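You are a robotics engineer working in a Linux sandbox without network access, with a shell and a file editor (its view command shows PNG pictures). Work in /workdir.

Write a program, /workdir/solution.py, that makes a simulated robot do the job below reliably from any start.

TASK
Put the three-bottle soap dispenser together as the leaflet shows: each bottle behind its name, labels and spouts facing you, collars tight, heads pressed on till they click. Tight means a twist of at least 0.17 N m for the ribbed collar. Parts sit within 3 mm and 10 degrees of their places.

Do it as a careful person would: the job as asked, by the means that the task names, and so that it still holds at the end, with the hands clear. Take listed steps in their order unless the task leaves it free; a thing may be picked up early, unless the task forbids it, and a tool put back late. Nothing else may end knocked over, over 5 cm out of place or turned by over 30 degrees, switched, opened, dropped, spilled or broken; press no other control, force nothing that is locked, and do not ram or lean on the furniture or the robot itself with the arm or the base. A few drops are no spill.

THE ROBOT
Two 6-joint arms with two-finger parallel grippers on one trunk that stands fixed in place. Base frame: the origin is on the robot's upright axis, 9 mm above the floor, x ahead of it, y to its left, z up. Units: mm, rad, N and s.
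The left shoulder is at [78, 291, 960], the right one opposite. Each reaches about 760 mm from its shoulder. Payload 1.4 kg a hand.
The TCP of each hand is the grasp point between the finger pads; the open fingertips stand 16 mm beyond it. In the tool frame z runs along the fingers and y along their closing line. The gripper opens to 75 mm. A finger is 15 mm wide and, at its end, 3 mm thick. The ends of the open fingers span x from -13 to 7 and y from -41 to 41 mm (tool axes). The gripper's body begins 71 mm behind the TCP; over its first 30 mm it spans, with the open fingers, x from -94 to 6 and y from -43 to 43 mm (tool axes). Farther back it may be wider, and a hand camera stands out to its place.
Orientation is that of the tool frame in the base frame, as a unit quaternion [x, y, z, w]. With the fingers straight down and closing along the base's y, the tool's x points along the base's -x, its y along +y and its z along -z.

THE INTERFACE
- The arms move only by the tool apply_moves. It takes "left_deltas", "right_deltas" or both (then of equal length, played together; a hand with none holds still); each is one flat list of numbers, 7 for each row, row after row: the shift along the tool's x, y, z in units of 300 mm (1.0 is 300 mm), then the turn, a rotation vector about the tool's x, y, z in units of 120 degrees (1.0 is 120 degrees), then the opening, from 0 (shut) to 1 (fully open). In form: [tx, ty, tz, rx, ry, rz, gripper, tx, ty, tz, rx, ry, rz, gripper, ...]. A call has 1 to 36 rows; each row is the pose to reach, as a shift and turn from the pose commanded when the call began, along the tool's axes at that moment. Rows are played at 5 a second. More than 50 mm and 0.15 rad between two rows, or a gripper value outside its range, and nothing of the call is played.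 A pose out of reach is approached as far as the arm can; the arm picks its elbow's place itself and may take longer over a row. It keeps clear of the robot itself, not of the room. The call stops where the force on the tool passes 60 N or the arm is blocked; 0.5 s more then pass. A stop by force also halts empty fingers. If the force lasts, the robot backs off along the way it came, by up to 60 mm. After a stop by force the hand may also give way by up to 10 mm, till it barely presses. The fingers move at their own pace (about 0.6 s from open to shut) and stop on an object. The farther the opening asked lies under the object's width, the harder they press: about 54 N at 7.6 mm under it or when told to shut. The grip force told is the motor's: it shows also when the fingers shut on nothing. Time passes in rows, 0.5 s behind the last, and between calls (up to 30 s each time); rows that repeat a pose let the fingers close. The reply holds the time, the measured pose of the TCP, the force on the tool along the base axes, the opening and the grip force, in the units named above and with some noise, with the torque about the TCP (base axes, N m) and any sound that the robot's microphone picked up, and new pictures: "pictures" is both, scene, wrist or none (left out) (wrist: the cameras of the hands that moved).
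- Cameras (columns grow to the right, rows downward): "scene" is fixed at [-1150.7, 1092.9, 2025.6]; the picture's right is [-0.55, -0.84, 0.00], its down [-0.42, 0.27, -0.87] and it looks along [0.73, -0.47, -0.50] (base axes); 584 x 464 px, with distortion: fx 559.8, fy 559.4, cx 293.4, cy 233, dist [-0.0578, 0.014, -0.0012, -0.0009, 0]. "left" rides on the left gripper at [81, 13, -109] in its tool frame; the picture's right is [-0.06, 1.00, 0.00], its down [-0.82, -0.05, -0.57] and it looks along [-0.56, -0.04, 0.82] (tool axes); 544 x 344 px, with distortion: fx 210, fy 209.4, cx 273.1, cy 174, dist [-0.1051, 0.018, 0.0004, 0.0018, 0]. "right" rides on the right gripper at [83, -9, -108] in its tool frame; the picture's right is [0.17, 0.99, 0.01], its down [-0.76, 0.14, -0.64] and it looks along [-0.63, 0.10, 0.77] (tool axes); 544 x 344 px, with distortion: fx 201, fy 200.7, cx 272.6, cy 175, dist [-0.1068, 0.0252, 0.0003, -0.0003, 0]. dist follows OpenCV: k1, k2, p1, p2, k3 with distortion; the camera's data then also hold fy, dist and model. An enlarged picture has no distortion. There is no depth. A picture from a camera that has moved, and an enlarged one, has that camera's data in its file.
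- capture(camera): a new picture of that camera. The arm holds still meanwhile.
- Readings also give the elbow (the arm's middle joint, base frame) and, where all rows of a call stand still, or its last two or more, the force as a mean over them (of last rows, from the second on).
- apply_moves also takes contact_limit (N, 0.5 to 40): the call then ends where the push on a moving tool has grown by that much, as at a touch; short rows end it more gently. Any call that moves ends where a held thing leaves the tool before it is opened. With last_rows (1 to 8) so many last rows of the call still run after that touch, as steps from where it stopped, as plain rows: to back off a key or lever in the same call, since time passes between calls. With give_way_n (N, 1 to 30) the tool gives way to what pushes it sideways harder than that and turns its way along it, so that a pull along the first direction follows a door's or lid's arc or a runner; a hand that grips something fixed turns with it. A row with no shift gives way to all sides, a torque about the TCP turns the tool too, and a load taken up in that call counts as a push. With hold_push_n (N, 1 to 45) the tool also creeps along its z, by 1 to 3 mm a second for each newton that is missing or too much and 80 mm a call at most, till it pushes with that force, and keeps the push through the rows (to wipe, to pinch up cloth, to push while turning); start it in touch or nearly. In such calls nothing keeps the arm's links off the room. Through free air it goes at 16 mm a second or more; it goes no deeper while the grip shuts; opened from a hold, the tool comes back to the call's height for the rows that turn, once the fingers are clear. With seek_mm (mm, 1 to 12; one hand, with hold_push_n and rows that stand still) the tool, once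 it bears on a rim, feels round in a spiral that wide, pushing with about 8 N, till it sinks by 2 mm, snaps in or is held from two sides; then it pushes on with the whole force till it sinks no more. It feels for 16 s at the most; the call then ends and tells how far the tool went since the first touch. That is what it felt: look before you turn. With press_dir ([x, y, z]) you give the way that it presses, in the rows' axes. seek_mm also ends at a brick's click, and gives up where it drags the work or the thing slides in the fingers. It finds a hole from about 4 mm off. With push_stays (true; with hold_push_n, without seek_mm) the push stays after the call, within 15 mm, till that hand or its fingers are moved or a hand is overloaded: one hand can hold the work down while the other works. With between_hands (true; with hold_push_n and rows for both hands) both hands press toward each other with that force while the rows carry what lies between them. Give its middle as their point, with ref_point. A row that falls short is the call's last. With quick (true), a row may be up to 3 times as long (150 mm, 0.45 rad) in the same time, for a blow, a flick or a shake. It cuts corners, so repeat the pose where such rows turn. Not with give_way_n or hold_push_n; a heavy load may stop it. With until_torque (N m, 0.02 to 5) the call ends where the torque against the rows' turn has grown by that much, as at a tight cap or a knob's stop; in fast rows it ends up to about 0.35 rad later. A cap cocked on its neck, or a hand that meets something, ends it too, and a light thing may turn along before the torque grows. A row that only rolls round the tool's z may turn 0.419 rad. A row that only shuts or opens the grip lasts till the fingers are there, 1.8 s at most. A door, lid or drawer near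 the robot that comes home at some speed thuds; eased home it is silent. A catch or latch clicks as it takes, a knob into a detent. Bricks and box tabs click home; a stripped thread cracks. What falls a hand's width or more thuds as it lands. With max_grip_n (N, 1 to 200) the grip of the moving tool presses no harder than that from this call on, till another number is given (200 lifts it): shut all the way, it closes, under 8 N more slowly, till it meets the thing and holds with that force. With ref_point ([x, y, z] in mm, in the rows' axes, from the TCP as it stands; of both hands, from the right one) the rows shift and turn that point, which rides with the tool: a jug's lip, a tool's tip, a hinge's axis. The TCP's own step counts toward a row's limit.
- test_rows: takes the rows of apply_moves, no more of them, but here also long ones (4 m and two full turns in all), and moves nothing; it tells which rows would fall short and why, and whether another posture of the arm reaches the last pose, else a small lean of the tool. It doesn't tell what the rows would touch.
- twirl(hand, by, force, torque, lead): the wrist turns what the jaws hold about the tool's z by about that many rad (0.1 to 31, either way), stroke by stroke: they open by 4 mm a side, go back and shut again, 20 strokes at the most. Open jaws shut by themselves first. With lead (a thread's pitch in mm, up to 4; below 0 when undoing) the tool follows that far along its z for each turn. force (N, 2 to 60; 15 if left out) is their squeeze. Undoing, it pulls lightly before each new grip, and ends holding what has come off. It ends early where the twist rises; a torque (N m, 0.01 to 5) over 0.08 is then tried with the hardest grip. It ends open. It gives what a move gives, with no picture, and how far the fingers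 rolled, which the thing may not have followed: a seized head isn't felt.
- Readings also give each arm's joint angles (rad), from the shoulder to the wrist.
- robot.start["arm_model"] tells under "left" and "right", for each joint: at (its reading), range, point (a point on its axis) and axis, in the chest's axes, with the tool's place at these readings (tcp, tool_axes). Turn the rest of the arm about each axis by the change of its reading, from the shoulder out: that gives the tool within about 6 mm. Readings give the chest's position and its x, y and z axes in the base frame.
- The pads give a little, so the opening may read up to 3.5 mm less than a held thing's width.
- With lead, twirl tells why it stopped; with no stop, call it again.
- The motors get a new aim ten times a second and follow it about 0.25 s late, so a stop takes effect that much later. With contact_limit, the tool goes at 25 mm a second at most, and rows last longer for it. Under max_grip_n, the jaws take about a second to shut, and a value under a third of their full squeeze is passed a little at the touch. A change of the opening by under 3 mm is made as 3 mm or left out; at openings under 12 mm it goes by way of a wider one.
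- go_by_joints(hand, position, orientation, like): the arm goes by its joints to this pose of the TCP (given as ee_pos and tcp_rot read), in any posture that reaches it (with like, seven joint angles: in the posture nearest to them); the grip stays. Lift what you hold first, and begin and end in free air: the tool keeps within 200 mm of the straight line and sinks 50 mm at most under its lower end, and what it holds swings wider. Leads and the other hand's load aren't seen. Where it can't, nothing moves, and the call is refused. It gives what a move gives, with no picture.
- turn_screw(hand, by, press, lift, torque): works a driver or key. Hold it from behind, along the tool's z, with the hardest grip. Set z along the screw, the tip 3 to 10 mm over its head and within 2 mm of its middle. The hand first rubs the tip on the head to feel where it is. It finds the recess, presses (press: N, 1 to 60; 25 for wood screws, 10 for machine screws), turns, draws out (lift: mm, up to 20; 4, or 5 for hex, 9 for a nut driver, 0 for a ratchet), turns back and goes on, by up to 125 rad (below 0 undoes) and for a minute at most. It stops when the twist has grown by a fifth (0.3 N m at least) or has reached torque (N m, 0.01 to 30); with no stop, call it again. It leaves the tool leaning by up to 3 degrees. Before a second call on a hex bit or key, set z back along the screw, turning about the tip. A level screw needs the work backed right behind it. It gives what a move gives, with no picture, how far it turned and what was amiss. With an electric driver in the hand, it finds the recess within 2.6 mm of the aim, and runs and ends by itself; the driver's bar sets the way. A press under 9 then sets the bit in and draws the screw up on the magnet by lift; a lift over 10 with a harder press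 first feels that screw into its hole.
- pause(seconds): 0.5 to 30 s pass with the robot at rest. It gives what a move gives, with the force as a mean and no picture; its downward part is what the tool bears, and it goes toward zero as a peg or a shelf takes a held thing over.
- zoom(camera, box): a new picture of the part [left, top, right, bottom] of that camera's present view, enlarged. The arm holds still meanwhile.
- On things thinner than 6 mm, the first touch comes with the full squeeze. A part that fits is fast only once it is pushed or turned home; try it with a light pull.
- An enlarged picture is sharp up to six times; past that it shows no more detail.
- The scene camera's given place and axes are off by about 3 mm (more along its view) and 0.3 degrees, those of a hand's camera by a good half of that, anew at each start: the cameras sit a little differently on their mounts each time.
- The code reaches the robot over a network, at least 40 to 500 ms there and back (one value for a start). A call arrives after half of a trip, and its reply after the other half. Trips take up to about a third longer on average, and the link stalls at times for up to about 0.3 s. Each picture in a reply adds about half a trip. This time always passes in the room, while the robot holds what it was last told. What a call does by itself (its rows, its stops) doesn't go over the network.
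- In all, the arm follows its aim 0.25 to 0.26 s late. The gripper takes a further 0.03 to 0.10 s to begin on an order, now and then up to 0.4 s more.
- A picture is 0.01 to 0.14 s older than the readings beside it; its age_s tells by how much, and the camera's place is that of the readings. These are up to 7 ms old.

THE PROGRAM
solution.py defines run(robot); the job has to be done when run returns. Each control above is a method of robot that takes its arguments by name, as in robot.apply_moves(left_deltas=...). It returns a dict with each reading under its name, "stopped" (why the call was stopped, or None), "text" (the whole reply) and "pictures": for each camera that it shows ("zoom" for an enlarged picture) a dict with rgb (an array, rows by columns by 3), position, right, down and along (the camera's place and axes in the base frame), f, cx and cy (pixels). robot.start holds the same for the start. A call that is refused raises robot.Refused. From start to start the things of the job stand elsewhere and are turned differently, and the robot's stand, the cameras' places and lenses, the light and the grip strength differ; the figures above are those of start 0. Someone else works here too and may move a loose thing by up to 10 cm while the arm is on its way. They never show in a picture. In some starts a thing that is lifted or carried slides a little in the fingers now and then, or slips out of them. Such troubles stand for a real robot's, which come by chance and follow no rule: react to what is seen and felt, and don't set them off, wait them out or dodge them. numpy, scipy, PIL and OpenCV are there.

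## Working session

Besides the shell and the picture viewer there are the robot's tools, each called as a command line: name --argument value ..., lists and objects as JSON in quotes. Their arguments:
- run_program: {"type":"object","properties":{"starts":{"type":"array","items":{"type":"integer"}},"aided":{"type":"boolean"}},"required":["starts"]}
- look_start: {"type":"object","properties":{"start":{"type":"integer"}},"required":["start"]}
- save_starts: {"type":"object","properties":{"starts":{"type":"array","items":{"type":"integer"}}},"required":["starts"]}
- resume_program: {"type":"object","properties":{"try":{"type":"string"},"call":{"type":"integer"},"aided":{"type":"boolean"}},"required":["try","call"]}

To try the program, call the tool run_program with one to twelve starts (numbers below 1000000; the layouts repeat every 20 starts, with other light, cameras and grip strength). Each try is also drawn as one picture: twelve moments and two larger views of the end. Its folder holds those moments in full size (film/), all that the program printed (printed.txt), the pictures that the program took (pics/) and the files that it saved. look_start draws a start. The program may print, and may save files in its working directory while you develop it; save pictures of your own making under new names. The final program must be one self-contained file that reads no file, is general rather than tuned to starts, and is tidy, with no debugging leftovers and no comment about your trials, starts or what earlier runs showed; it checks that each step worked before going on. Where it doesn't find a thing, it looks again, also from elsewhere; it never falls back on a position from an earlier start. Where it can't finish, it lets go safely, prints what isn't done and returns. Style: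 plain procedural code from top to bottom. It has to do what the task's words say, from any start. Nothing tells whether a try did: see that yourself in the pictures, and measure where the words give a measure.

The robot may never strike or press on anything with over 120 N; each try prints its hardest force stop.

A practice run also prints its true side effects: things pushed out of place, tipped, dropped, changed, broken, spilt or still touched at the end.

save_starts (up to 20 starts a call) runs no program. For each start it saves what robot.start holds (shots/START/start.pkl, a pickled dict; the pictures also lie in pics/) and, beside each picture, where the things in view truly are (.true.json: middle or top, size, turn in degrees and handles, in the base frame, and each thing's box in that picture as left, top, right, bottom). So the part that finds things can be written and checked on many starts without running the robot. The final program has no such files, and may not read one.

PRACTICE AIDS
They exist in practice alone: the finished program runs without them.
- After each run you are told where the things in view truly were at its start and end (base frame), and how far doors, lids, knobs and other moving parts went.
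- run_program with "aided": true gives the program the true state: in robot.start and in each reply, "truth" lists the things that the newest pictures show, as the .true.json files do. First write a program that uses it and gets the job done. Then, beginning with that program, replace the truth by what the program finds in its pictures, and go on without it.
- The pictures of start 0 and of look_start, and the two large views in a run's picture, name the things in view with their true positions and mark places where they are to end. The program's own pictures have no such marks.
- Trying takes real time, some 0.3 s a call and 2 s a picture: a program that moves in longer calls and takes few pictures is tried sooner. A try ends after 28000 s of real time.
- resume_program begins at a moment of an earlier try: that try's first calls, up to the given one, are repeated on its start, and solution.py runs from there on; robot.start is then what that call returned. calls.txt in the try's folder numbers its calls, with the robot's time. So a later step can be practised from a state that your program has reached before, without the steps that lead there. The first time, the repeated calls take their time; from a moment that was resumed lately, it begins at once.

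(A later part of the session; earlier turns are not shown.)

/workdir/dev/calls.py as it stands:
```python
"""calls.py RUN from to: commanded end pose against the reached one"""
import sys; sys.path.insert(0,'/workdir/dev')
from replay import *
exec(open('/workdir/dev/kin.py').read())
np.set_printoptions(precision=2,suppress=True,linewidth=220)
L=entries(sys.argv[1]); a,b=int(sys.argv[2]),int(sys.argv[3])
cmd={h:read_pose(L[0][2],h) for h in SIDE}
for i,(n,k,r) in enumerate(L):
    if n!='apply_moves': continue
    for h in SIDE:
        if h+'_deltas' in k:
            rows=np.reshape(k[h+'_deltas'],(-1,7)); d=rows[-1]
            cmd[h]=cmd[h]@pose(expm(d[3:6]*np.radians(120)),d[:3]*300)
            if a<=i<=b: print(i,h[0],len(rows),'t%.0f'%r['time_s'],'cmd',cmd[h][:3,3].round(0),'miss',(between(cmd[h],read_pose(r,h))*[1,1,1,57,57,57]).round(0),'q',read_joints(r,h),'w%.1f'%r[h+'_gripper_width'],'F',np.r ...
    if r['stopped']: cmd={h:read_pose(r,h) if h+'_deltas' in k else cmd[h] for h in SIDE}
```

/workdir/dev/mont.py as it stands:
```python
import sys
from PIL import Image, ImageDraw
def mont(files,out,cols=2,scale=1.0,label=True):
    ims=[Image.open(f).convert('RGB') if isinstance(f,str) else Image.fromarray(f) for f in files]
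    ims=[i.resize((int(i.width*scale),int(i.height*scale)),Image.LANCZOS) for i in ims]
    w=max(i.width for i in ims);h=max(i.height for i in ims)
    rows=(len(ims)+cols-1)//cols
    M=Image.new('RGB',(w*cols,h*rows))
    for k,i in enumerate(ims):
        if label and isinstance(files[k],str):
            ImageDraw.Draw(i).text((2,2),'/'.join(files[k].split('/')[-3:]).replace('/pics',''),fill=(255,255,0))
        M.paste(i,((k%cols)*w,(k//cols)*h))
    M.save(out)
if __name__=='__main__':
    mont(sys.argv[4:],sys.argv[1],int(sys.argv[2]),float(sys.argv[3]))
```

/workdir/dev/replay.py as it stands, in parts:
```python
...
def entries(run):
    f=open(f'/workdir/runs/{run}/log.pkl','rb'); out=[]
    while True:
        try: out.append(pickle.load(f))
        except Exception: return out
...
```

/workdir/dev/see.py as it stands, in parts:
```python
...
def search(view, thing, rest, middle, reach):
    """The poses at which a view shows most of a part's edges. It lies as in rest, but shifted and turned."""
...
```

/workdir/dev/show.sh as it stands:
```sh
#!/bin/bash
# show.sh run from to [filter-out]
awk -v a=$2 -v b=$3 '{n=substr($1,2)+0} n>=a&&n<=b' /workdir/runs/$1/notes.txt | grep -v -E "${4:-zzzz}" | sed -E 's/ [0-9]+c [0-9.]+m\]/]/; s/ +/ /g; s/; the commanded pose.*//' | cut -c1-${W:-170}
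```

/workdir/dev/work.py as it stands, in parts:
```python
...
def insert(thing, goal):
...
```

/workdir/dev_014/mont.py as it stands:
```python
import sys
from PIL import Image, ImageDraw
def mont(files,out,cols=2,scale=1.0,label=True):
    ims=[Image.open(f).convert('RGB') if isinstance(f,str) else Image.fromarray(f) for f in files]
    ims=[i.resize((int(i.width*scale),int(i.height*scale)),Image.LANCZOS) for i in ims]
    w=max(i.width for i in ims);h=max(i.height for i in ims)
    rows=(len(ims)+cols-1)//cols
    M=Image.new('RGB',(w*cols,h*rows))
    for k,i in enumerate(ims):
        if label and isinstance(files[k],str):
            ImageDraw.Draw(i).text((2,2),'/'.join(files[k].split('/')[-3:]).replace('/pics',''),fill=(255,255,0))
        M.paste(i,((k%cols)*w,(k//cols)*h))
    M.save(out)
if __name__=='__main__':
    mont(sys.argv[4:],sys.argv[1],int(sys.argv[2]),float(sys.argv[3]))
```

```bash
cd /workdir && cat > tmp/a.py <<'EOF'
import sys,glob,os,re; sys.path.insert(0,'dev')
from replay import *
std=set(['stopped','text','time_s','chest position','chest axes','truth','pictures']+[h+x for h in('left','right') for x in('_ee_pos','_tcp_rot','_ft_force','_ft_torque','_gripper_width','_finger_force','_joint angles','_elbow')])
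for run in sorted(glob.glob('runs/015_*'))+sorted(glob.glob('runs/014_*')):
    if not os.path.exists(run+'/log.pkl'): continue
    L=entries(os.path.basename(run)); n=0
    for i,(nm,k,r) in enumerate(L[1:],1):
        ex=[x for x in r if x not in std and 'joints allow' not in x and x!='heard' and not x.startswith('stops so far')]
        if ex and nm=='apply_moves':
            n+=1
            if n<=5: print(run[5:],i,[(x,str(r[x])[:110]) for x in ex])
EOF
python3 tmp/a.py | cut -c1-260
```

```text
015_start201 55 [('left_mean force', '[-1.91, 0.86, -0.1]'), ('right_mean force', '[0.17, 1.01, -0.08]')]
015_start201 65 [('left_mean force', '[0.22, 0.32, -0.93]'), ('right_mean force', '[0.19, 0.95, -0.02]')]
015_start201 74 [('left_mean force', '[-0.46, 1.02, -1.22]'), ('right_mean force', '[-1.69, -1.05, -0.12]')]
015_start201 85 [('left_mean force', '[-0.12, 0.85, -1.05]'), ('right_mean force', '[0.06, -0.24, -0.66]')]
015_start201 99 [('left_mean force', '[-0.47, 0.29, -0.02]'), ('right_mean force', '[-0.4, 0.36, -0.73]')]
015_start202 44 [('left_mean force', '[-0.94, -0.66, -0.09]'), ('right_mean force', '[-0.09, -0.65, 0.02]')]
015_start202 55 [('left_mean force', '[-2.41, 1.97, -1.33]'), ('right_mean force', '[-0.27, -0.89, -0.19]')]
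015_start202 65 [('left_mean force', '[-0.08, -0.37, -0.41]'), ('right_mean force', '[-2.07, -0.92, -0.22]')]
015_start202 78 [('left_mean force', '[0.04, -0.59, -0.08]'), ('right_mean force', '[0.33, 0.13, -0.13]')]
015_start202 98 [('left_mean force', '[-1.57, -0.07, -0.12]'), ('right_mean force', '[0.46, -0.38, -0.28]')]
015_start203 58 [('left_mean force', '[-0.99, 0.03, -0.04]'), ('right_mean force', '[-0.95, -0.08, 0.15]')]
015_start203 72 [('left_mean force', '[-5.0, 2.54, -2.22]'), ('right_mean force', '[-1.16, -0.15, 0.44]')]
015_start203 86 [('left_mean force', '[0.1, -0.05, 0.02]'), ('right_mean force', '[-1.95, -0.54, -1.69]')]
015_start203 97 [('left_mean force', '[0.07, 0.05, -0.81]'), ('right_mean force', '[-1.75, -0.58, -1.49]')]
015_start203 111 [('left_mean force', '[-2.15, 0.8, 0.0]'), ('right_mean force', '[0.26, -0.21, -0.12]')]
015_start204 41 [('left_mean force', '[-1.27, 0.52, -0.2]'), ('right_mean force', '[1.76, 0.44, -0.09]')]
015_start204 52 [('left_mean force', '[1.58, -1.13, 0.52]'), ('right_mean force', '[1.83, 0.41, 0.0]')]
015_start204 68 [('left_mean force', '[1.65, 0.79, -0.14]'), ('right_mean force', '[1.18, 0.22, -0.17]')]
015_start204 81 [('left_mean force', '[1.53, -0.23, 0.58]'), ('right_mean force', '[1.05, -0.04, -0.15]')]
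015_start204 97 [('left_mean force', '[-1.5, -0.71, -0.08]'), ('right_mean force', '[-0.02, -0.47, -1.09]')]
015_start206 44 [('left_mean force', '[-1.68, 0.03, -0.38]'), ('right_mean force', '[-1.29, -0.92, -1.14]')]
015_start206 54 [('left_mean force', '[-0.2, 0.0, -0.28]'), ('right_mean force', '[-1.04, -0.66, -1.25]')]
015_start206 63 [('left_mean force', '[-0.55, 0.64, -0.29]'), ('right_mean force', '[-0.08, 0.14, 0.08]')]
015_start206 74 [('left_mean force', '[1.4, -0.99, -0.27]'), ('right_mean force', '[0.12, 0.27, -0.09]')]
015_start206 91 [('left_mean force', '[-0.02, -0.08, -0.41]'), ('right_mean force', '[0.6, 0.09, -0.29]')]
015_start207 56 [('left_mean force', '[-1.52, 0.6, -0.2]'), ('right_mean force', '[-1.07, -2.66, -1.37]')]
015_start207 69 [('left_mean force', '[-2.91, 1.32, -1.62]'), ('right_mean force', '[-1.18, -2.57, -1.34]')]
015_start207 88 [('left_mean force', '[-0.63, -0.54, -0.09]'), ('right_mean force', '[-0.44, -0.53, -0.52]')]
015_start207 101 [('left_mean force', '[1.04, -0.27, -0.31]'), ('right_mean force', '[-0.37, -0.41, -0.86]')]
015_start207 114 [('left_mean force', '[-0.19, -0.09, -0.04]'), ('right_mean force', '[-0.09, 0.13, -0.67]')]
015_start208 46 [('left_mean force', '[-1.4, 0.0, -0.15]'), ('right_mean force', '[-0.57, -0.3, -0.33]')]
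015_start208 57 [('left_mean force', '[1.02, -0.5, -0.05]'), ('right_mean force', '[-0.62, -0.27, -0.31]')]
015_start208 86 [('left_mean force', '[1.64, 0.3, 0.07]'), ('right_mean force', '[0.54, 0.42, -0.45]')]
015_start208 94 [('left_mean force', '[3.24, -1.25, -0.13]'), ('right_mean force', '[0.47, 0.23, -0.3]')]
015_start208 95 [('left hand out of reach, approached as far as the arm can', "row 28 (row 28: the arm can't take that pose from this posture; short by 11.0 mm and 0.07 rad)")]
015_start210 43 [('left_mean force', '[-4.12, -1.2, -0.66]'), ('right_mean force', '[0.87, 0.75, -0.24]')]
015_start210 54 [('left_mean force', '[-0.05, 0.27, -0.26]'), ('right_mean force', '[1.01, 0.96, -0.02]')]
015_start210 64 [('left_mean force', '[-0.77, 1.15, -0.13]'), ('right_mean force', '[0.43, 0.45, -0.23]')]
015_start210 77 [('left_mean force', '[-1.8, 1.01, -1.74]'), ('right_mean force', '[0.58, 0.05, -0.33]')]
015_start210 105 [('left_mean force', '[-2.99, 0.14, -0.01]'), ('right_mean force', '[1.24, 0.88, 0.2]')]
015_start213 46 [('left_mean force', '[-2.8, -3.66, -0.5]'), ('right_mean force', '[-1.14, -0.79, -0.63]')]
015_start213 57 [('left_mean force', '[0.26, -0.23, -0.43]'), ('right_mean force', '[-1.2, -0.77, -0.34]')]
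015_start213 70 [('left_mean force', '[1.83, 2.02, 0.05]'), ('right_mean force', '[-1.56, -1.77, -1.57]')]
015_start213 81 [('left_mean force', '[0.3, -0.08, -0.03]'), ('right_mean force', '[-1.61, -1.96, -1.18]')]
015_start213 98 [('left_mean force', '[1.01, 0.17, 0.09]'), ('right_mean force', '[0.16, -1.01, -0.46]')]
015_start215 39 [('left_mean force', '[-1.49, -0.72, -0.03]'), ('right_mean force', '[0.77, 0.27, -0.06]')]
015_start215 52 [('left_mean force', '[-1.23, 0.39, -0.56]'), ('right_mean force', '[1.0, 0.18, 0.01]')]
015_start215 66 [('left_mean force', '[0.04, -0.19, 0.02]'), ('right_mean force', '[0.95, 0.73, 0.67]')]
015_start215 79 [('left_mean force', '[-0.17, 0.2, -0.73]'), ('right_mean force', '[0.79, 0.29, 0.68]')]
015_start215 96 [('left_mean force', '[-3.69, -0.04, -0.1]'), ('right_mean force', '[1.03, 1.35, 0.07]')]
015_start216 47 [('left_mean force', '[-2.35, -0.95, 0.26]'), ('right_mean force', '[0.66, -0.4, -0.07]')]
015_start216 59 [('left_mean force', '[-0.24, 0.0, -0.1]'), ('right_mean force', '[0.56, -0.56, -0.53]')]
015_start216 75 [('left_mean force', '[1.19, 0.44, -0.06]'), ('right_mean force', '[0.02, 0.29, -0.71]')]
015_start216 85 [('left_mean force', '[0.08, -0.17, -0.53]'), ('right_mean force', '[-0.08, 0.35, -0.58]')]
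015_start216 95 [('left_mean force', '[-0.47, 0.19, 0.09]'), ('right_mean force', '[0.09, -0.07, -0.47]')]
015_start219 56 [('left_mean force', '[1.14, -0.35, 0.33]'), ('right_mean force', '[0.34, -0.24, -0.57]')]
015_start219 70 [('left_mean force', '[-0.03, 0.11, -1.02]'), ('right_mean force', '[0.06, -0.47, -0.66]')]
015_start219 84 [('left_mean force', '[1.2, 0.28, -0.08]'), ('right_mean force', '[-0.12, 0.55, -0.46]')]
015_start219 95 [('left_mean force', '[-0.7, 0.73, -0.63]'), ('right_mean force', '[-0.11, 0.31, -0.43]')]
015_start219 108 [('left_mean force', '[3.56, -0.3, 0.08]'), ('right_mean force', '[0.02, 0.22, -0.06]')]
014_start100 61 [('left_mean force', '[-1.77, -0.6, -0.23]'), ('right_mean force', '[-0.96, -0.69, -0.63]')]
014_start100 75 [('left_mean force', '[-0.14, 0.08, -0.17]'), ('right_mean force', '[-1.2, -0.85, -0.65]')]
014_start100 96 [('left_mean force', '[-0.83, -0.05, 0.02]'), ('right_mean force', '[0.1, 0.02, -0.3]')]
014_start100 108 [('left_mean force', '[1.54, -0.42, -0.12]'), ('right_mean force', '[0.39, 0.21, -0.73]')]
014_start100 131 [('left_mean force', '[-1.9, -0.63, -0.34]'), ('right_mean force', '[-0.4, -0.95, -0.41]')]
014_start101 45 [('left_mean force', '[-1.69, 0.36, 0.08]'), ('right_mean force', '[0.11, -0.44, -0.53]')]
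014_start101 55 [('left_mean force', '[1.73, -1.05, 0.18]'), ('right_mean force', '[0.2, -0.74, -0.54]')]
014_start101 65 [('left_mean force', '[-0.64, 0.26, -1.38]'), ('right_mean force', '[-0.79, -0.74, 0.02]')]
014_start101 77 [('left_mean force', '[-0.74, 0.09, -1.29]'), ('right_mean force', '[1.39, 0.49, -0.12]')]
014_start101 90 [('left_mean force', '[-0.52, 0.15, -0.09]'), ('right_mean force', '[0.21, 0.18, -0.03]')]
014_start102 43 [('left_mean force', '[-1.41, -0.63, -0.51]'), ('right_mean force', '[0.43, 0.03, -0.76]')]
014_start102 54 [('left_mean force', '[2.87, -2.47, -0.77]'), ('right_mean force', '[0.49, 0.32, -0.55]')]
014_start102 64 [('left_mean force', '[-0.79, 1.29, -0.08]'), ('right_mean force', '[2.39, 0.59, 0.76]')]
014_start102 77 [('left_mean force', '[-4.69, 2.96, -1.57]'), ('right_mean force', '[2.17, 0.53, 0.5]')]
014_start102 94 [('left_mean force', '[-2.35, -0.18, -0.37]'), ('right_mean force', '[-1.11, -0.51, -1.13]')]
014_start103 42 [('left_mean force', '[-1.24, -0.05, -0.33]'), ('right_mean force', '[-1.36, -0.53, -0.82]')]
014_start103 56 [('left_mean force', '[-1.39, 0.34, -1.05]'), ('right_mean force', '[-1.38, -0.52, -0.84]')]
014_start103 70 [('left_mean force', '[0.17, 0.35, -0.36]'), ('right_mean force', '[-1.43, -0.74, -0.77]')]
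014_start103 83 [('left_mean force', '[-0.62, 0.24, 0.12]'), ('right_mean force', '[-1.31, -0.37, -0.79]')]
014_start103 97 [('left_mean force', '[-1.57, 0.83, -0.45]'), ('right_mean force', '[0.06, -0.24, -0.15]')]
014_start105 53 [('left_mean force', '[-1.49, -2.36, -0.08]'), ('right_mean force', '[-1.24, -1.4, -0.64]')]
014_start105 66 [('left_mean force', '[1.93, -0.19, -0.58]'), ('right_mean force', '[-1.03, -1.35, -0.51]')]
014_start105 87 [('left_mean force', '[0.28, 0.12, 0.21]'), ('right_mean force', '[-2.42, -2.89, -1.21]')]
014_start105 98 [('left_mean force', '[1.36, 0.29, -0.32]'), ('right_mean force', '[-2.56, -2.44, -1.11]')]
014_start105 112 [('left_mean force', '[-0.76, -1.07, -0.15]'), ('right_mean force', '[0.32, 0.01, -0.87]')]
014_start106 53 [('left_mean force', '[-2.61, -0.95, -0.19]'), ('right_mean force', '[-1.99, 0.18, -1.09]')]
014_start106 67 [('left_mean force', '[-4.94, 3.65, -1.8]'), ('right_mean force', '[-2.12, 0.15, -1.04]')]
014_start106 84 [('left_mean force', '[0.88, 1.02, 0.06]'), ('right_mean force', '[1.45, 0.05, -0.32]')]
014_start106 96 [('left_mean force', '[-3.91, 1.67, -1.97]'), ('right_mean force', '[1.16, -0.22, -0.22]')]
014_start106 109 [('left_mean force', '[3.01, 0.59, -0.08]'), ('right_mean force', '[1.5, 0.93, 0.39]')]
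014_start108 36 [('left_mean force', '[-2.05, 0.27, -0.1]'), ('right_mean force', '[0.06, 0.08, 0.05]')]
014_start108 47 [('left_mean force', '[-1.44, 1.33, -0.48]'), ('right_mean force', '[-0.23, 0.18, -0.04]')]
014_start108 76 [('left_mean force', '[-0.83, -0.22, -0.08]'), ('right_mean force', '[0.95, 0.58, -0.09]')]
014_start108 84 [('left_mean force', '[-2.81, 0.71, -1.78]'), ('right_mean force', '[0.58, 0.42, -0.19]')]
014_start108 95 [('left_mean force', '[0.82, 0.05, -0.43]'), ('right_mean force', '[0.75, 0.72, 0.04]')]
014_start109 56 [('left_mean force', '[0.28, 0.36, -0.18]'), ('right_mean force', '[0.37, 0.53, -0.3]')]
014_start109 67 [('left_mean force', '[3.07, 0.48, 0.15]'), ('right_mean force', '[0.61, 0.64, -0.03]')]
014_start109 148 [('left_mean force', '[-0.56, -1.44, -0.21]'), ('right_mean force', '[0.3, 0.35, -0.7]')]
014_start109 160 [('left_mean force', '[1.06, 0.31, -0.32]'), ('right_mean force', '[0.03, 0.31, -0.61]')]
014_start109 174 [('left_mean force', '[-0.26, -1.8, 0.17]'), ('right_mean force', '[0.15, 0.33, -0.36]')]
014_start111 39 [('left_mean force', '[-1.31, -0.16, -0.14]'), ('right_mean force', '[-1.13, -0.19, -0.91]')]
014_start111 52 [('left_mean force', '[-2.97, 2.12, -1.63]'), ('right_mean force', '[-1.07, -0.29, -1.19]')]
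014_start111 76 [('left_mean force', '[-2.56, -0.6, -0.1]'), ('right_mean force', '[0.84, 0.58, 0.39]')]
014_start111 89 [('left_mean force', '[-2.57, 1.94, -1.16]'), ('right_mean force', '[0.83, 0.56, 0.35]')]
014_start111 115 [('left_mean force', '[-4.46, -0.55, -0.3]'), ('right_mean force', '[-0.27, -0.34, -0.4]')]
014_start112 46 [('left_mean force', '[1.75, -0.24, 0.19]'), ('right_mean force', '[-0.11, 0.02, -0.44]')]
014_start112 58 [('left_mean force', '[-1.36, 0.61, 0.07]'), ('right_mean force', '[-0.14, -0.06, -0.43]')]
014_start112 72 [('left_mean force', '[-1.65, 0.42, 0.07]'), ('right_mean force', '[1.32, 0.31, 1.1]')]
014_start112 85 [('left_mean force', '[0.38, -0.25, -0.77]'), ('right_mean force', '[1.21, 0.45, 1.09]')]
014_start112 98 [('left_mean force', '[1.01, -0.19, -0.13]'), ('right_mean force', '[-1.41, -0.98, -1.16]')]
014_start114 37 [('left_mean force', '[-0.42, -0.34, -0.35]'), ('right_mean force', '[-0.35, -0.49, -0.75]')]
014_start114 47 [('left_mean force', '[-0.83, 0.39, -0.98]'), ('right_mean force', '[-0.13, -0.62, -0.84]')]
014_start114 57 [('left_mean force', '[-0.4, -0.11, 0.21]'), ('right_mean force', '[-0.43, -0.34, 0.15]')]
014_start114 70 [('left_mean force', '[-0.38, 0.37, 0.26]'), ('right_mean force', '[0.36, 0.07, 0.28]')]
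014_start114 83 [('left_mean force', '[-0.91, 0.25, -0.1]'), ('right_mean force', '[1.19, 0.58, -0.01]')]
014_start117 46 [('left_mean force', '[0.45, 0.43, -0.19]'), ('right_mean force', '[-0.94, -1.99, -0.76]')]
014_start117 59 [('left_mean force', '[1.15, -0.13, -0.2]'), ('right_mean force', '[-1.07, -2.12, -0.87]')]
014_start117 73 [('left_mean force', '[-0.13, 0.4, -0.05]'), ('right_mean force', '[1.71, 2.49, 0.04]')]
014_start117 85 [('left_mean force', '[-0.28, -0.13, 0.18]'), ('right_mean force', '[1.36, 2.47, 0.05]')]
014_start117 102 [('left_mean force', '[0.2, -0.21, -0.08]'), ('right_mean force', '[-0.78, -1.09, -1.04]')]
```

```bash
cd /workdir && sed -i "s/and x!='heard'/and x!='heard' and 'mean' not in x/; s/n<=5/n<=3/; s/(x,str(r\[x\])\[:110\])/(x[:26],str(r[x])[:130])/" tmp/a.py && python3 tmp/a.py | cut -c1-220
```

```text
015_start201 544 [('stopped in row 4 (left han', 'the held thing left the tool; the commanded pose is now the measured one')]
015_start202 99 [('stopped in row 6 (left han', 'the held thing left the tool; the commanded pose is now the measured one')]
015_start202 595 [('stopped in row 6 (left han', 'the held thing left the tool; the commanded pose is now the measured one')]
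015_start203 617 [('stopped in row 6 (right ha', 'the arm was blocked; the commanded pose is now the measured one')]
015_start203 619 [('right hand out of reach, a', "row 1 (row 1: the arm can't take that pose from this posture; short by 0.0 mm and 0.07 rad)")]
015_start207 367 [('stopped in row 8 (left han', 'the held thing left the tool; the commanded pose is now the measured one')]
015_start208 95 [('left hand out of reach, ap', "row 28 (row 28: the arm can't take that pose from this posture; short by 11.0 mm and 0.07 rad)")]
015_start208 96 [('left hand out of reach, ap', 'row 1 (row 1: joint 4 at its end (1 is at the shoulder); short by 9.0 mm and 0.052 rad)')]
015_start208 101 [('left hand out of reach, ap', 'row 1 (row 1: joint 4 at its end (1 is at the shoulder); short by 10.0 mm and 0.0 rad)')]
015_start210 517 [('stopped in row 8 (left han', 'the held thing left the tool; the commanded pose is now the measured one')]
015_start210 534 [('stopped in row 8 (left han', 'the held thing left the tool; the commanded pose is now the measured one')]
015_start210 545 [('stopped in row 8 (left han', 'the held thing left the tool; the commanded pose is now the measured one')]
015_start213 207 [('stopped in row 12 (left ha', 'the force on the tool passed its limit at 60 N (the readings are from after the stop); the commanded pose is now the measured one')]
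015_start215 345 [('stopped in row 3 (left han', 'the held thing left the tool; the commanded pose is now the measured one')]
015_start215 392 [('left hand out of reach, ap', 'row 20 (row 20: joint 4 at its end (1 is at the shoulder); short by 8.0 mm and 0.017 rad)')]
015_start215 460 [('stopped in row 6 (left han', 'the held thing left the tool; the commanded pose is now the measured one')]
015_start219 346 [('stopped in row 5 (right ha', 'the held thing left the tool; the commanded pose is now the measured one')]
015_start219 357 [('stopped in row 7 (right ha', 'the held thing left the tool; the commanded pose is now the measured one')]
015_start219 369 [('stopped in row 5 (right ha', 'the held thing left the tool; the commanded pose is now the measured one')]
```

```bash
cd /workdir && grep -n "TROUBLE\|CHECKPOINT" runs/015_start216/notes.txt | cut -c1-120 | tail -18
```

```text
59:[64 118s 42c 3.9m] CHECKPOINT STEP middle bottle
87:[112 207s 48c 6.2m] CHECKPOINT STEP left bottle
103:[138 251s 50c 7.3m] CHECKPOINT STEP middle plate
127:[185 330s 55c 9.6m] CHECKPOINT STEP right stem
143:[211 377s 58c 10.9m] CHECKPOINT STEP middle stem
157:[236 420s 61c 12.1m] CHECKPOINT STEP left stem
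171:[261 462s 64c 13.4m] CHECKPOINT STEP right collar
175:[265 476s 66c 13.7m] TROUBLE the collar isn't where it was
176:[265 476s 66c 13.7m] CHECKPOINT STEP right collar
187:[282 504s 70c 14.6m] TROUBLE the collar isn't seen in the hand
189:[295 528s 71c 15.3m] CHECKPOINT STEP right collar
193:[300 535s 72c 15.4m] TROUBLE a collar has been moved
194:[300 535s 72c 15.4m] CHECKPOINT STEP right collar
205:[318 565s 75c 16.3m] TROUBLE the collar isn't seen in the hand
207:[331 590s 77c 17.0m] CHECKPOINT STEP right collar
211:[336 597s 78c 17.1m] TROUBLE a collar has been moved
212:[336 597s 78c 17.1m] CHECKPOINT STEP right collar
223:[354 628s 81c 18.2m] TROUBLE the collar isn't seen in the hand
```

```bash
cd /workdir && W=200 dev/show.sh 015_start216 261 320; rm -f tmp/a.png; python3 dev/replay.py 015_start216 264-265 272-275 279-282
```

```text
[261 462s] CONFIRM stem [-0.2 0.94 0.01 -0.01 0.04 -0. ] quality 0.82
[261 462s] true pump stem [-67.7 0.93 31.7 165. ] tilt 0 ERR [-0.46 0.02 -0.49] 
[261 462s] CHECKPOINT STEP right collar
[261 462s] PLAN collar right cost 1.51 lean 0.5 True [405.02 -21.11 0.03 -0.01 0. -0. ] [ 68. 0. 136.3 0. 0. 40. ]
[265 476s] again collar [-0.34 -0.14 -0. -0. 0. -0. ] quality -0.03
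[265 476s] LOST collar [405.02 -21.11]
[265 476s] TROUBLE the collar isn't where it was
[265 476s] CHECKPOINT STEP right collar
[267 481s] inspect right [390. -30. 40.] [ 370.79 -173.85 303.14] True
[268 481s] candidate collar [385.76 48.02 0.11 -0.01 0.01 0. ] quality 0.76 0.78 [0.4 0.11 0.05]
[268 481s] true ribbed collar [386.24 44.81 0.46 88. ] tilt 0 ERR [-0.47 3.21 -0.35] 
[268 481s] PLAN collar right cost 1.33 lean 0.5 True [385.76 48.02 0.11 -0.01 0.01 0. ] [ 68. 0. 136.3 0. 0. 20. ]
[272 490s] again collar [ 0.16 -0.28 -0.27 -0. -0. -0. ] quality 0.81
[272 490s] miss [ -0.22 -1.2 -46.45 -0.11 0.25 -0.03] True
[275 494s] again collar [ 0.04 -0.05 0.27 -0.01 -0. -0. ] quality 0.91
[275 494s] miss [ 0.26 0.74 -0.63 -0.12 -0.23 -0.21] True
[276 496s] closed 32.1 58.9 [-0.74 -4.55 0.73 1.46 0.06 0.39]
[282 504s] grip [ 0.12 0.44 -0.66 -0.19 -0.36 0.09] cam [-0.06 -0.07 -0.42 -0.18 -0.11 0.04] [[19, 51], [42, 138], [2, 4], [48, 60]] True 32.1
[282 504s] TROUBLE the collar isn't seen in the hand
[288 513s] grip [ 0.55 0.68 -0.88 -0.02 -0.06 0.16] cam [-0.01 -0.15 -0.38 -0.23 -0.03 0.05] [[13, 51], [33, 197], [0, 2], [23, 25]] True 32.1
[295 528s] CHECKPOINT STEP right collar
[295 528s] PLAN collar right cost 1.48 lean 0.5 True [269.93 -17.9 0.1 -0. -0. 0. ] [ 68. 0. 136.3 0. 0. 20. ]
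[299 535s] again collar [ 0.23 -0.51 0.36 -0.01 -0. 0. ] quality 0.82
[300 535s] LOST collar [386.43 48.41]
[300 535s] TROUBLE a collar has been moved
[300 535s] CHECKPOINT STEP right collar
[302 540s] inspect right [390. 60. 40.] [ 359.05 -163.63 307.54] True
[303 540s] candidate collar [379.99 47.8 0.01 -0.01 0.01 0. ] quality 0.74 0.73 [0.41 0.1 0.05]
[303 540s] true ribbed collar [380.84 44.7 0.46 86. ] tilt 0 ERR [-0.84 3.09 -0.45] 
[303 540s] PLAN collar right cost 1.37 lean 0.5 True [379.99 47.8 0.01 -0.01 0.01 0. ] [ 68. 0. 136.3 0. 0. 20. ]
[307 549s] again collar [-0.05 -0.18 -0.03 -0.01 0.01 0. ] quality 0.79
[307 549s] miss [ -1.95 1.26 -43.79 0.29 0.26 0.29] True
[310 553s] again collar [ 0.14 -0.05 0.18 -0.01 0.01 0. ] quality 0.84
[310 553s] miss [ 0.03 -1.68 -2.33 -0.4 -0.05 -0.31] True
[312 558s] closed 32.1 58.6 [ 1.17 -6.02 0.52 1.39 0.09 0.58]
[318 565s] grip [-0.37 -0.78 -1.94 0.35 0.81 -0. ] cam [ 0.04 0.08 0.3 0.12 0.09 -0.03] [[11, 52], [39, 143], [4, 6], [67, 68]] True 32.1
[318 565s] TROUBLE the collar isn't seen in the hand
```

View /workdir/tmp/a.png

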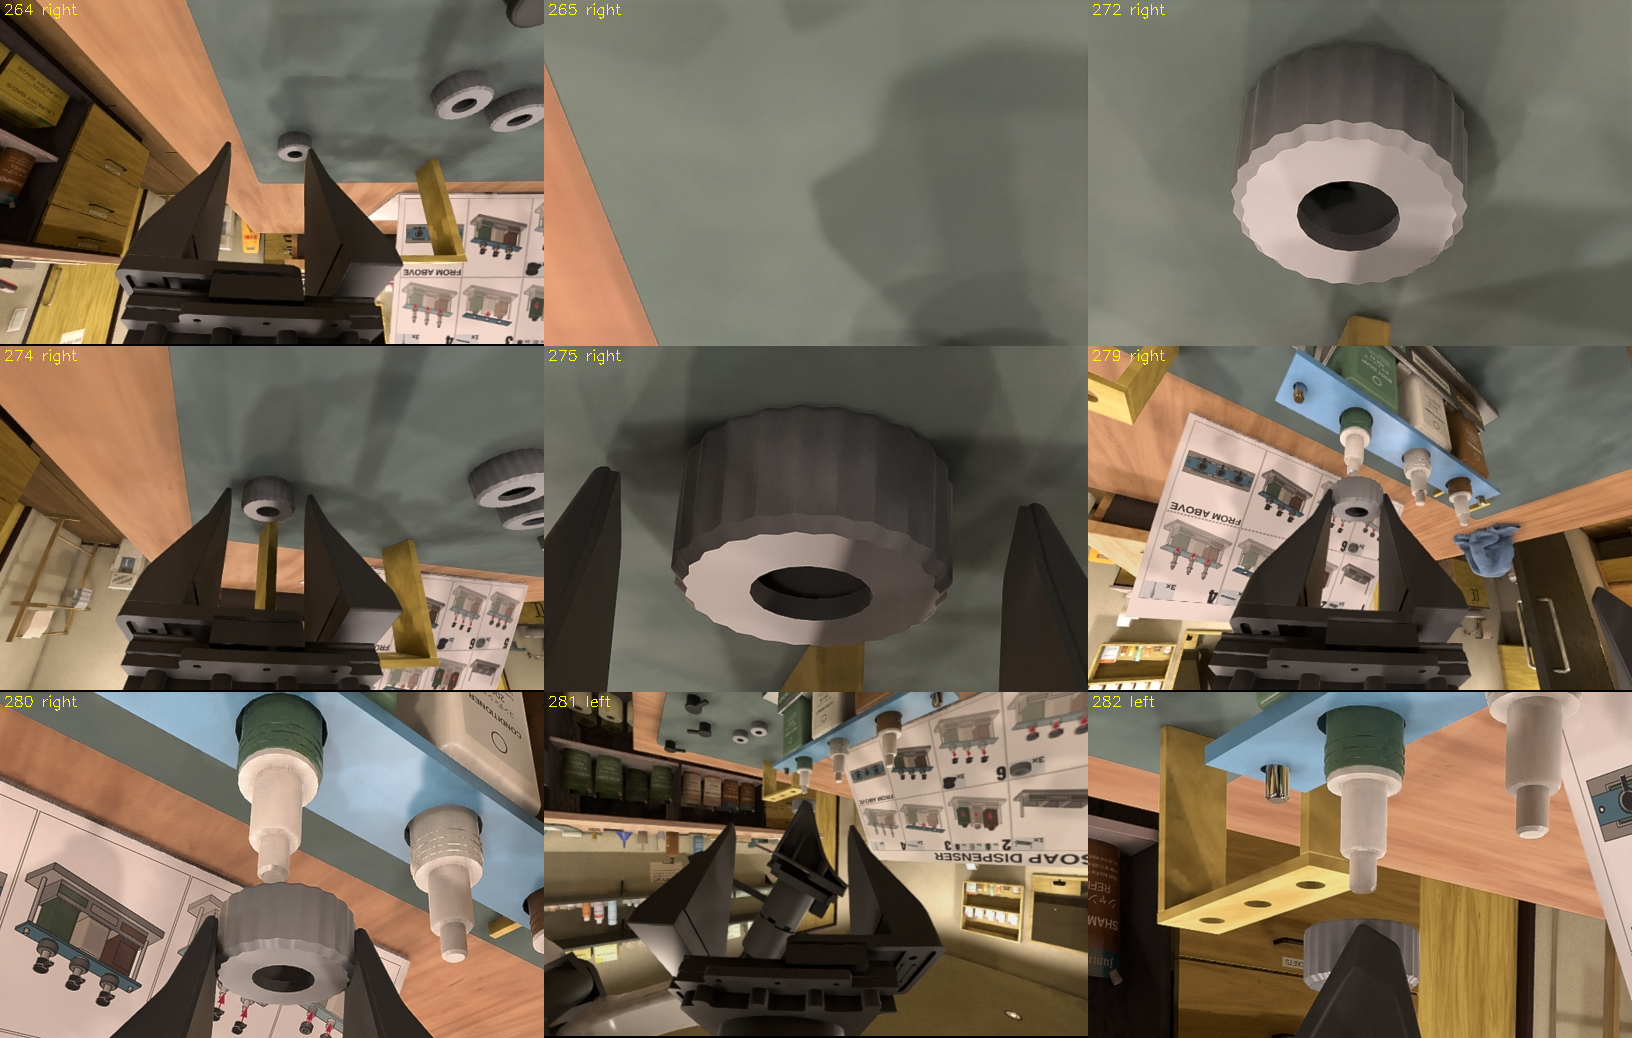

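```bash
cd /workdir && W=170 dev/show.sh 015_start219 330 372 'true'; python3 dev/calls.py 015_start219 343 348; W=170 dev/show.sh 015_start210 505 547 'true'
```

```text
[330 618s] stroke 3.01 [-0.51 -0.5 0.01] 32.8 19.1 [-0.1, -0.04, 0.15] [5. 2.6 3.3]
[331 620s] stroke 3.13 [ 0.12 -1.25 0.04] 32.8 19.2 [0.0, -0.05, 0.11] [-4.4 -3.9 1.4]
[332 622s] stroke 3.25 [-0.2 -0.82 0.43] 32.8 19.0 [0.03, 0.04, 0.14] [-6.6 -7.8 1.3]
[336 633s] stroke 3.37 [-0.51 -1.75 -1.2 ] 33.2 18.3 [0.01, -0.01, 0.1] [5.6 2. 2.2]
[337 635s] stroke 3.49 [-0.4 -1.93 -1.02] 33.2 18.9 [0.07, -0.09, 0.12] [-5.4 -4.3 0.9]
[338 637s] stroke 3.61 [-1.19 -1.17 -0.99] 33.2 18.6 [0.17, -0.07, 0.23] [-6.8 -9.3 -0.3]
[342 645s] collar [ 68.53 0.34 125.66] expected [ 67.88 0.31 125.7 ] quality 0.55
[344 649s] stroke 3.73 [-7.24 1.16 -0.18] 32.3 17.9 [-0.03, 0.15, 0.71] [9.1 2.6 1.5]
[345 652s] stroke 3.85 [-4.99 15.64 1.46] 26.4 18.9 [0.24, 0.0, 0.26] [-0.2 -4.3 0.2]
[346 654s] TEXT apply_moves ['stopped in row 5 (right hand): the held thing left the tool
[346 654s] TROUBLE stopped in row 5 (right hand): the held thing left the tool
[349 658s] CHECKPOINT STEP right collar
[349 658s] TWIST PLAN 6.3065206329770715 right lean 0.6999999999999998 130.0
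[353 668s] collar [ 69.08 0.81 126.09] expected [ 68.32 0.33 125.7 ] quality 0.83
[356 676s] stroke 0.12 [-8.85 2.17 0.61] 32.3 16.2 [-0.07, 0.2, 0.68] [11.8 4.7 -0.3]
[357 679s] TEXT apply_moves ['stopped in row 7 (right hand): the held thing left the tool
[357 679s] TROUBLE stopped in row 7 (right hand): the held thing left the tool
[360 683s] CHECKPOINT STEP right collar
[360 683s] TWIST PLAN 6.330909433681114 right lean 0.6999999999999998 130.0
[364 693s] collar [ 68.99 0.52 125.79] expected [ 68.82 0.65 125.7 ] quality 0.84
[367 701s] stroke 0.12 [-7.07 1.38 1.66] 32.3 17.4 [-0.04, 0.12, 0.71] [6.5 2.3 3.2]
[368 703s] stroke 0.24 [-5.21 13.62 3.18] 26.4 15.9 [0.17, -0.02, 0.16] [ 2.7 -1. -0.6]
[369 706s] TEXT apply_moves ['stopped in row 5 (right hand): the held thing left the tool
[369 706s] TROUBLE stopped in row 5 (right hand): the held thing left the tool
[372 709s] CHECKPOINT STEP right collar
[372 709s] TWIST PLAN 6.322944252442217 right lean 0.6999999999999998 130.0
343 r 3 t647 cmd [484. -37. 895.] miss [-1. -0. -2. -0.  0.  0.] q [ 0.41  0.86  0.98  1.15 -0.68 -1.23] w32.8 F [4. 0. 2.] Tz 0.01 
344 r 7 t649 cmd [473. -41. 881.] miss [ 9. 11.  8.  2. -3.  4.] q [ 0.49  0.56  1.56  0.42 -0.35 -0.41] w32.3 F [9. 3. 2.] Tz 0.71 
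345 r 7 t652 cmd [472. -40. 872.] miss [24. 10. 17.  4. -6. -0.] q [0.6  0.56 1.59 0.33 0.24 0.33] w26.4 F [-0. -4.  0.] Tz 0.26 
346 r 7 t654 cmd [476. -36. 878.] miss [27. -5. 17.  2. -6. 13.] q [0.65 0.67 1.34 0.66 0.58 0.83] w8.1 F [ 1. -1.  0.] Tz -0.02 stopped in row 5 (right hand): the held thing left the tool; the comma
347 r 1 t655 cmd [503. -41. 895.] miss [ 0. -0. -0.  0.  0.  0.] q [0.65 0.67 1.34 0.66 0.58 0.83] w8.1 F [ 1. -0. -0.] Tz 0.0 
348 r 3 t656 cmd [503. -41. 895.] miss [-1. -1. -0. -0.  0. -0.] q [0.65 0.67 1.34 0.66 0.58 0.83] w22.2 F [1. 1. 1.] Tz -0.06 
[507 1128s] collar [-67.61 -1.75 126.48] expected [-67.85 -1.5 126.82] quality 0.79
[510 1137s] stroke 2.64 [-1.43 4.12 -0.12] 31.4 19.9 [0.01, 0.01, 0.32] [ 6.5 -3.2 2.9]
[511 1140s] stroke 2.78 [-1.46 0.93 -0.97] 31.0 17.1 [-0.01, -0.07, 0.4] [-6.2 0.1 1. ]
[512 1142s] stroke 2.92 [-3.06 -0.59 -1.61] 31.6 20.1 [0.04, -0.12, 0.31] [-8.7 0.2 0. ]
[516 1155s] stroke 3.06 [-2.05 7.63 1.45] 31.3 26.5 [0.05, 0.13, 0.49] [ 9.5 -4.3 0.7]
[517 1158s] TEXT apply_moves ['stopped in row 8 (left hand): the held thing left the tool
[517 1158s] TROUBLE stopped in row 8 (left hand): the held thing left the tool
[520 1163s] CHECKPOINT STEP left collar
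[520 1163s] TWIST PLAN 5.233236829613368 left lean 0.5000000000000001 149.99999999999997
[524 1174s] collar [-67.33 -1.79 126.95] expected [-67.69 -1.67 125.7 ] quality 0.72
[527 1183s] stroke 0.14 [-0.57 4.23 0.08] 31.6 19.1 [0.03, 0.01, 0.31] [ 0.8 -1.7 2.5]
[528 1185s] stroke 0.28 [-2.75 -1.41 -1.2 ] 31.0 16.2 [0.02, -0.1, 0.48] [-7.5 1. 1.6]
[529 1188s] stroke 0.42 [-2.35 -0.04 -2.35] 31.4 20.8 [0.11, -0.14, 0.3] [-8.5 0.6 0.5]
[533 1201s] stroke 0.56 [-2.32 10.56 -0.49] 30.7 23.5 [0.03, 0.08, 0.31] [ 8.7 -3.5 0.6]
[534 1203s] TEXT apply_moves ['stopped in row 8 (left hand): the held thing left the tool
[534 1203s] TROUBLE stopped in row 8 (left hand): the held thing left the tool
[537 1208s] CHECKPOINT STEP left collar
[537 1208s] TWIST PLAN 5.234495403347155 left lean 0.5000000000000001 149.99999999999997
[541 1218s] collar [-66.61 -1.96 127.01] expected [-67.45 -1.75 125.7 ] quality 0.71
[544 1228s] stroke 0.14 [-2.46 4.38 1.1 ] 31.4 20.5 [0.04, 0.03, 0.34] [ 5.1 -1.7 2. ]
[545 1233s] TEXT apply_moves ['stopped in row 8 (left hand): the held thing left the tool
[545 1233s] TROUBLE stopped in row 8 (left hand): the held thing left the tool
```

```bash
cd /workdir && W=170 dev/show.sh 015_start202 86 118; python3 dev/calls.py 015_start202 96 101; grep -n "TROUBLE" runs/015_start202/notes.txt
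```

```text
[86 205s] inspect left [-203.55 -48.91 69.8 ] [ -98.59 -183.83 319.35] True
[87 205s] again bottle [-1.2 1.87 0.23 0.1 -0.16 -0.47] quality 0.94
[87 205s] signs [ 0 0 -1 -1]
[87 205s] true are conditioner bottle [-202.73 -47.77 -0.76 -114. ] tilt 0 ERR [-2.23 0.64 0.79] -90.4
[89 213s] inspect left [-204.96 -47.17 70.03] [-416.59 -75.85 276.63] True
[90 213s] again bottle [ 0.59 -0.14 0.14 0.07 0. 0.31] quality 0.92
[90 213s] signs [ 6 -2 -1 0]
[90 213s] true are conditioner bottle [-202.84 -47.8 -0.72 -114. ] tilt 0 ERR [-1.51 0.46 0.89] -0.1
[90 213s] PLAN bottle left cost 2.31 lean 0.5 True [-204.32 -47.01 0.17 0.24 0.29 -114.06] [ 0. 0. 14.4 0. 0. 0. ]
[94 226s] again bottle [-0.23 0. -0.12 0.06 -0.02 -0.41] quality 0.96
[94 226s] miss [ 2.49 -4.34 -46.22 -0.42 -0.45 -0.4 ] True
[97 232s] again bottle [-0.09 0.14 0.17 0.04 -0. 0.17] quality 0.95
[97 232s] miss [ 0.16 -0.75 -0.41 0.18 -0.01 0.01] True
[98 235s] closed 22.6 59.0 [-0.2 -0.92 0.54 -0.1 0.02 0.06]
[99 237s] TEXT apply_moves ['stopped in row 6 (left hand): the held thing left the tool
[99 237s] TROUBLE stopped in row 6 (left hand): the held thing left the tool
[100 239s] LOST bottle [-204.36 -48.17]
[100 239s] CHECKPOINT STEP middle bottle
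[102 245s] inspect left [-210. -60. 40.] [-240.48 -172.41 315.22] True
[103 245s] candidate bottle [-204.19 -46.03 -0.44 0.08 -0.1 61.83] quality 0.89 0.94 [ 0.54 0.12 -0.11]
[103 245s] true are conditioner bottle [-203.29 -47.91 -0.59 -118. ] tilt 0 ERR [-0.94 1.75 0.15] 179.8
[105 252s] inspect left [-204.23 -46.17 69.56] [-100.59 -182.71 317.21] True
[106 252s] again bottle [-0.6 -0.24 0.33 0.04 -0.05 -0.02] quality 0.94
[106 252s] signs [ 0 0 -1 -1]
[106 252s] true are conditioner bottle [-203.34 -47.92 -0.58 -118. ] tilt 0 ERR [-1.54 1.48 0.46] -90.2
[108 261s] inspect left [-204.89 -46.46 69.88] [-397.27 -46.51 300.45] True
[109 261s] again bottle [ 1.28 -0.23 0.25 0.04 -0. -0.01] quality 0.92
[109 261s] signs [ 6 -1 -1 0]
[109 261s] true are conditioner bottle [-203.36 -47.92 -0.57 -118. ] tilt 0 ERR [-0.24 1.21 0.7 ] -0.2
[109 261s] PLAN bottle left cost 2.46 lean 0.5 True [-203.51 -46.51 0.13 0.22 0.15 -118.2 ] [ 0. 0. 14.4 0. 0. 0. ]
[113 271s] again bottle [-0.75 -0.19 0.17 0.06 -0. 0.01] quality 0.96
[113 271s] miss [ 1.33 -2.33 -44.08 -0.38 -0.37 -0.09] True
[116 277s] again bottle [-0.08 -0. 0.09 0.01 0.01 -0.04] quality 0.96
[116 277s] miss [-1.04 -1.74 -0.16 -0.08 -0.08 -0.06] True
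[118 283s] closed 21.5 58.3 [ 1.49 0.13 -0.36 0. 0.11 -0.13]
98 l 3 t235 cmd [462. 267. 864.] miss [-1.  0. -1. -0.  0. -0.] q [0.02 0.54 1.6  1.01 0.49 1.76] w22.4 F [-2. -0. -1.] Tz -0.02 
99 l 6 t237 cmd [463. 266. 932.] miss [-1.  1. -9. -0.  1. -0.] q [0.02 0.49 1.44 1.22 0.49 1.76] w0.0 F [-0.  0. -2.] Tz 0.01 stopped in row 6 (left hand): the held thing left the tool; the comman
100 l 3 t239 cmd [461. 267. 923.] miss [ 0.  0. -1.  0.  0. -0.] q [0.02 0.49 1.44 1.22 0.49 1.76] w0.0 F [ 1.  0. -1.] Tz -0.01 
101 l 25 t245 cmd [422. 265. 955.] miss [ 1.  1. -2.  0.  0.  0.] q [-0.1   0.35  1.5   1.11  0.    0.06] w74.8 F [ 1. -1.  0.] Tz 0.0 
85:[99 237s 42c 5.8m] TROUBLE stopped in row 6 (left hand): the held thing left the tool; the commanded pose is now the measured one
168:[224 514s 56c 12.9m] TROUBLE the stem isn't gripped
364:[595 1461s 92c 41.9m] TROUBLE stopped in row 6 (left hand): the held thing left the tool; the commanded pose is now the measured one
```

```bash
cd /workdir && cat > tmp/s.py <<'EOF'
import sys,glob,re,numpy as np
for run in sorted(glob.glob('runs/'+sys.argv[1]+'_*')):
    cur=[]
    for l in open(run+'/notes.txt'):
        if 'TWIST PLAN' in l:
            m=re.search(r'(left|right) lean (\S+) (\S+)',l); cur=[f'{run[-3:]} {m[1][0]} L{float(m[2]):.1f} S{float(m[3]):.0f}:']; S=[]
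        elif ' stroke ' in l and cur:
            v=[float(x) for x in re.findall(r'-?\d+\.?\d*',l.split('stroke')[1])]
            S.append((v[0],np.hypot(v[1],v[2]),v[5],v[8]))
        elif cur and ('CONFIRM' in l or 'TROUBLE' in l):
            free=np.median([s[3] for s in S[:-3]]) if len(S)>4 else 0
            print(*cur,'free %.2f'%free,' '.join('%.1f:%.0fmm/%.0fN/%.2f'%s for s in S[-5:]),'TROUBLE' if 'TROUBLE' in l else ''); cur=[]
EOF
python3 tmp/s.py 015; grep -h FINAL runs/015_start210/notes.txt | tr '|' '\n' | grep co
```

```text
201 r L0.5 S150: free 0.09 2.8:3mm/16N/0.22 2.9:3mm/17N/0.44 3.1:6mm/15N/0.12 3.2:4mm/20N/0.54 3.3:7mm/18N/0.48 
201 r L0.7 S140: free 0.11 2.6:3mm/16N/0.05 2.7:2mm/16N/0.11 2.9:4mm/16N/0.18 3.0:3mm/20N/0.46 3.1:2mm/16N/0.47 
201 l L0.7 S120: free 0.12 2.8:1mm/16N/0.18 2.9:2mm/19N/0.48 3.0:2mm/16N/0.28 3.1:10mm/25N/0.57 3.2:16mm/26N/0.37 TROUBLE
201 l L0.7 S120: free 0.00 0.1:3mm/18N/0.58 0.2:3mm/20N/0.42 
202 r L1.1 S120: free 0.14 3.2:4mm/17N/0.39 3.3:3mm/20N/0.42 3.4:5mm/28N/0.26 3.6:3mm/26N/0.52 3.7:1mm/29N/0.52 
202 l L0.6 S130: free 0.14 2.6:1mm/17N/0.15 2.8:2mm/17N/0.14 2.9:5mm/18N/0.19 3.0:2mm/20N/0.53 3.1:5mm/23N/0.46 
202 l L0.5 S150: free 0.13 3.3:11mm/16N/0.17 3.5:2mm/17N/0.35 3.6:1mm/21N/0.38 3.8:6mm/22N/0.39 3.9:10mm/23N/0.38 TROUBLE
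202 l L0.5 S150: free 0.00 0.1:5mm/16N/0.33 0.3:1mm/21N/0.49 0.4:3mm/21N/0.44 
203 r L0.9 S110: free 0.10 3.2:3mm/16N/0.09 3.3:3mm/16N/0.11 3.4:2mm/16N/0.29 3.5:3mm/18N/0.44 3.6:3mm/20N/0.41 
203 l L0.7 S110: free 0.10 3.3:2mm/16N/0.15 3.4:1mm/18N/0.53 3.5:5mm/16N/0.33 3.6:1mm/19N/0.53 3.7:4mm/21N/0.49 
203 l L0.6 S120: free 0.11 3.3:4mm/16N/0.25 3.4:3mm/19N/0.56 3.6:4mm/17N/0.20 3.7:2mm/18N/0.50 3.8:3mm/19N/0.50 
204 l L0.6 S140: free 0.12 2.9:2mm/17N/0.13 3.0:3mm/17N/0.12 3.1:3mm/18N/0.12 3.2:1mm/16N/0.55 3.4:4mm/17N/0.47 
204 l L0.1 S220: free 0.08 2.9:3mm/16N/0.10 3.1:2mm/17N/0.08 3.2:1mm/17N/0.13 3.3:6mm/20N/0.56 3.4:2mm/17N/0.43 
204 l L0.1 S200: free 0.09 2.9:2mm/16N/0.08 3.1:1mm/16N/0.07 3.2:1mm/16N/0.16 3.3:1mm/21N/0.56 3.5:2mm/21N/0.53 
206 r L1.1 S100: free 0.11 3.3:2mm/15N/0.12 3.5:2mm/16N/0.17 3.6:3mm/16N/0.24 3.8:3mm/16N/0.65 3.9:4mm/16N/0.48 
206 l L0.6 S140: free 0.09 3.4:1mm/16N/0.08 3.5:2mm/16N/0.09 3.6:1mm/15N/0.22 3.8:3mm/17N/0.68 3.9:5mm/19N/0.49 
206 l L0.1 S220: free 0.08 3.4:2mm/16N/0.08 3.5:1mm/16N/0.12 3.7:4mm/16N/0.32 3.8:2mm/16N/0.56 3.9:2mm/20N/0.73 
207 l L0.5 S150: free 0.11 2.9:1mm/17N/0.11 3.1:1mm/17N/0.12 3.2:1mm/16N/0.12 3.3:2mm/16N/0.20 3.5:7mm/20N/0.50 TROUBLE
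210 r L0.9 S120: free 0.10 2.2:4mm/16N/0.08 2.3:3mm/16N/0.15 2.4:3mm/16N/0.11 2.6:5mm/17N/0.48 2.7:4mm/20N/0.40 
210 l L0.6 S140: free 0.09 2.2:2mm/17N/0.12 2.3:2mm/17N/0.09 2.5:2mm/17N/0.13 2.6:1mm/21N/0.50 2.7:5mm/17N/0.40 
210 l L0.5 S150: free 0.10 2.5:1mm/16N/0.23 2.6:4mm/20N/0.32 2.8:2mm/17N/0.40 2.9:3mm/20N/0.31 3.1:8mm/26N/0.49 TROUBLE
210 l L0.5 S150: free 0.00 0.1:4mm/19N/0.31 0.3:3mm/16N/0.48 0.4:2mm/21N/0.30 0.6:11mm/24N/0.31 TROUBLE
210 l L0.5 S150: free 0.00 0.1:5mm/20N/0.34 TROUBLE
210 l L0.5 S150: free 0.36 0.4:20mm/14N/0.00 0.6:5mm/20N/0.33 0.7:5mm/16N/0.38 0.8:10mm/20N/0.23 1.0:8mm/26N/0.48 TROUBLE
210 l L0.5 S150: free 0.00 0.1:2mm/20N/0.46 0.3:3mm/17N/0.44 
215 l L0.7 S120: free 0.14 3.4:1mm/20N/0.38 3.6:3mm/20N/0.46 3.7:4mm/17N/0.33 3.8:9mm/24N/0.70 3.9:19mm/20N/0.06 TROUBLE
215 l L0.7 S120: free 0.00 0.1:1mm/18N/0.54 0.2:1mm/19N/0.51 
215 l L0.6 S130: free 0.13 3.4:2mm/20N/0.09 3.5:2mm/20N/0.65 3.6:1mm/17N/0.35 3.7:6mm/24N/0.61 3.9:15mm/25N/0.07 TROUBLE
215 l L0.6 S130: free 0.00 0.1:2mm/18N/0.54 0.2:12mm/17N/0.39 TROUBLE
215 l L0.6 S130: free 0.00 0.1:7mm/17N/0.45 0.2:16mm/19N/0.19 TROUBLE
215 l L0.6 S130: free 0.00 0.1:6mm/16N/0.51 0.2:8mm/18N/0.53 
215 l L0.7 S150: free 0.11 3.2:1mm/19N/0.15 3.3:2mm/20N/0.10 3.5:2mm/20N/0.36 3.6:1mm/20N/0.47 3.8:3mm/17N/0.54 
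219 r L0.7 S130: free 0.12 3.4:2mm/18N/0.10 3.5:2mm/19N/0.12 3.6:2mm/19N/0.23 3.7:7mm/18N/0.71 3.9:16mm/19N/0.26 TROUBLE
219 r L0.7 S130: free 0.00 0.1:9mm/16N/0.68 TROUBLE
219 r L0.7 S130: free 0.00 0.1:7mm/17N/0.71 0.2:15mm/16N/0.16 TROUBLE
219 r L0.7 S130: free 0.00 0.1:7mm/17N/0.66 0.2:15mm/18N/0.21 TROUBLE
219 r L0.7 S130: free 0.00 0.1:7mm/18N/0.64 0.2:17mm/17N/0.20 TROUBLE
219 r L0.7 S130: free 0.00 0.1:4mm/18N/0.83 0.2:4mm/22N/0.73 
219 l L0.6 S130: free 0.09 3.4:1mm/19N/0.11 3.5:1mm/19N/0.09 3.6:0mm/20N/0.18 3.7:1mm/19N/0.80 3.9:4mm/17N/0.42 
219 l L0.5 S150: free 0.09 3.3:1mm/19N/-0.05 3.5:1mm/18N/0.12 3.6:1mm/19N/0.17 3.8:1mm/20N/0.58 3.9:2mm/17N/0.89 
 condbo [ 0.   0.  13.8  0. ] t0 
 ribbco [-68.8  -0.9 124.7 130. ] t0 
 ribbco [  0.    0.  124.7  51. ] t0 
 ribbco [ 67.8  -0.3 124.7 -18. ] t0 
```

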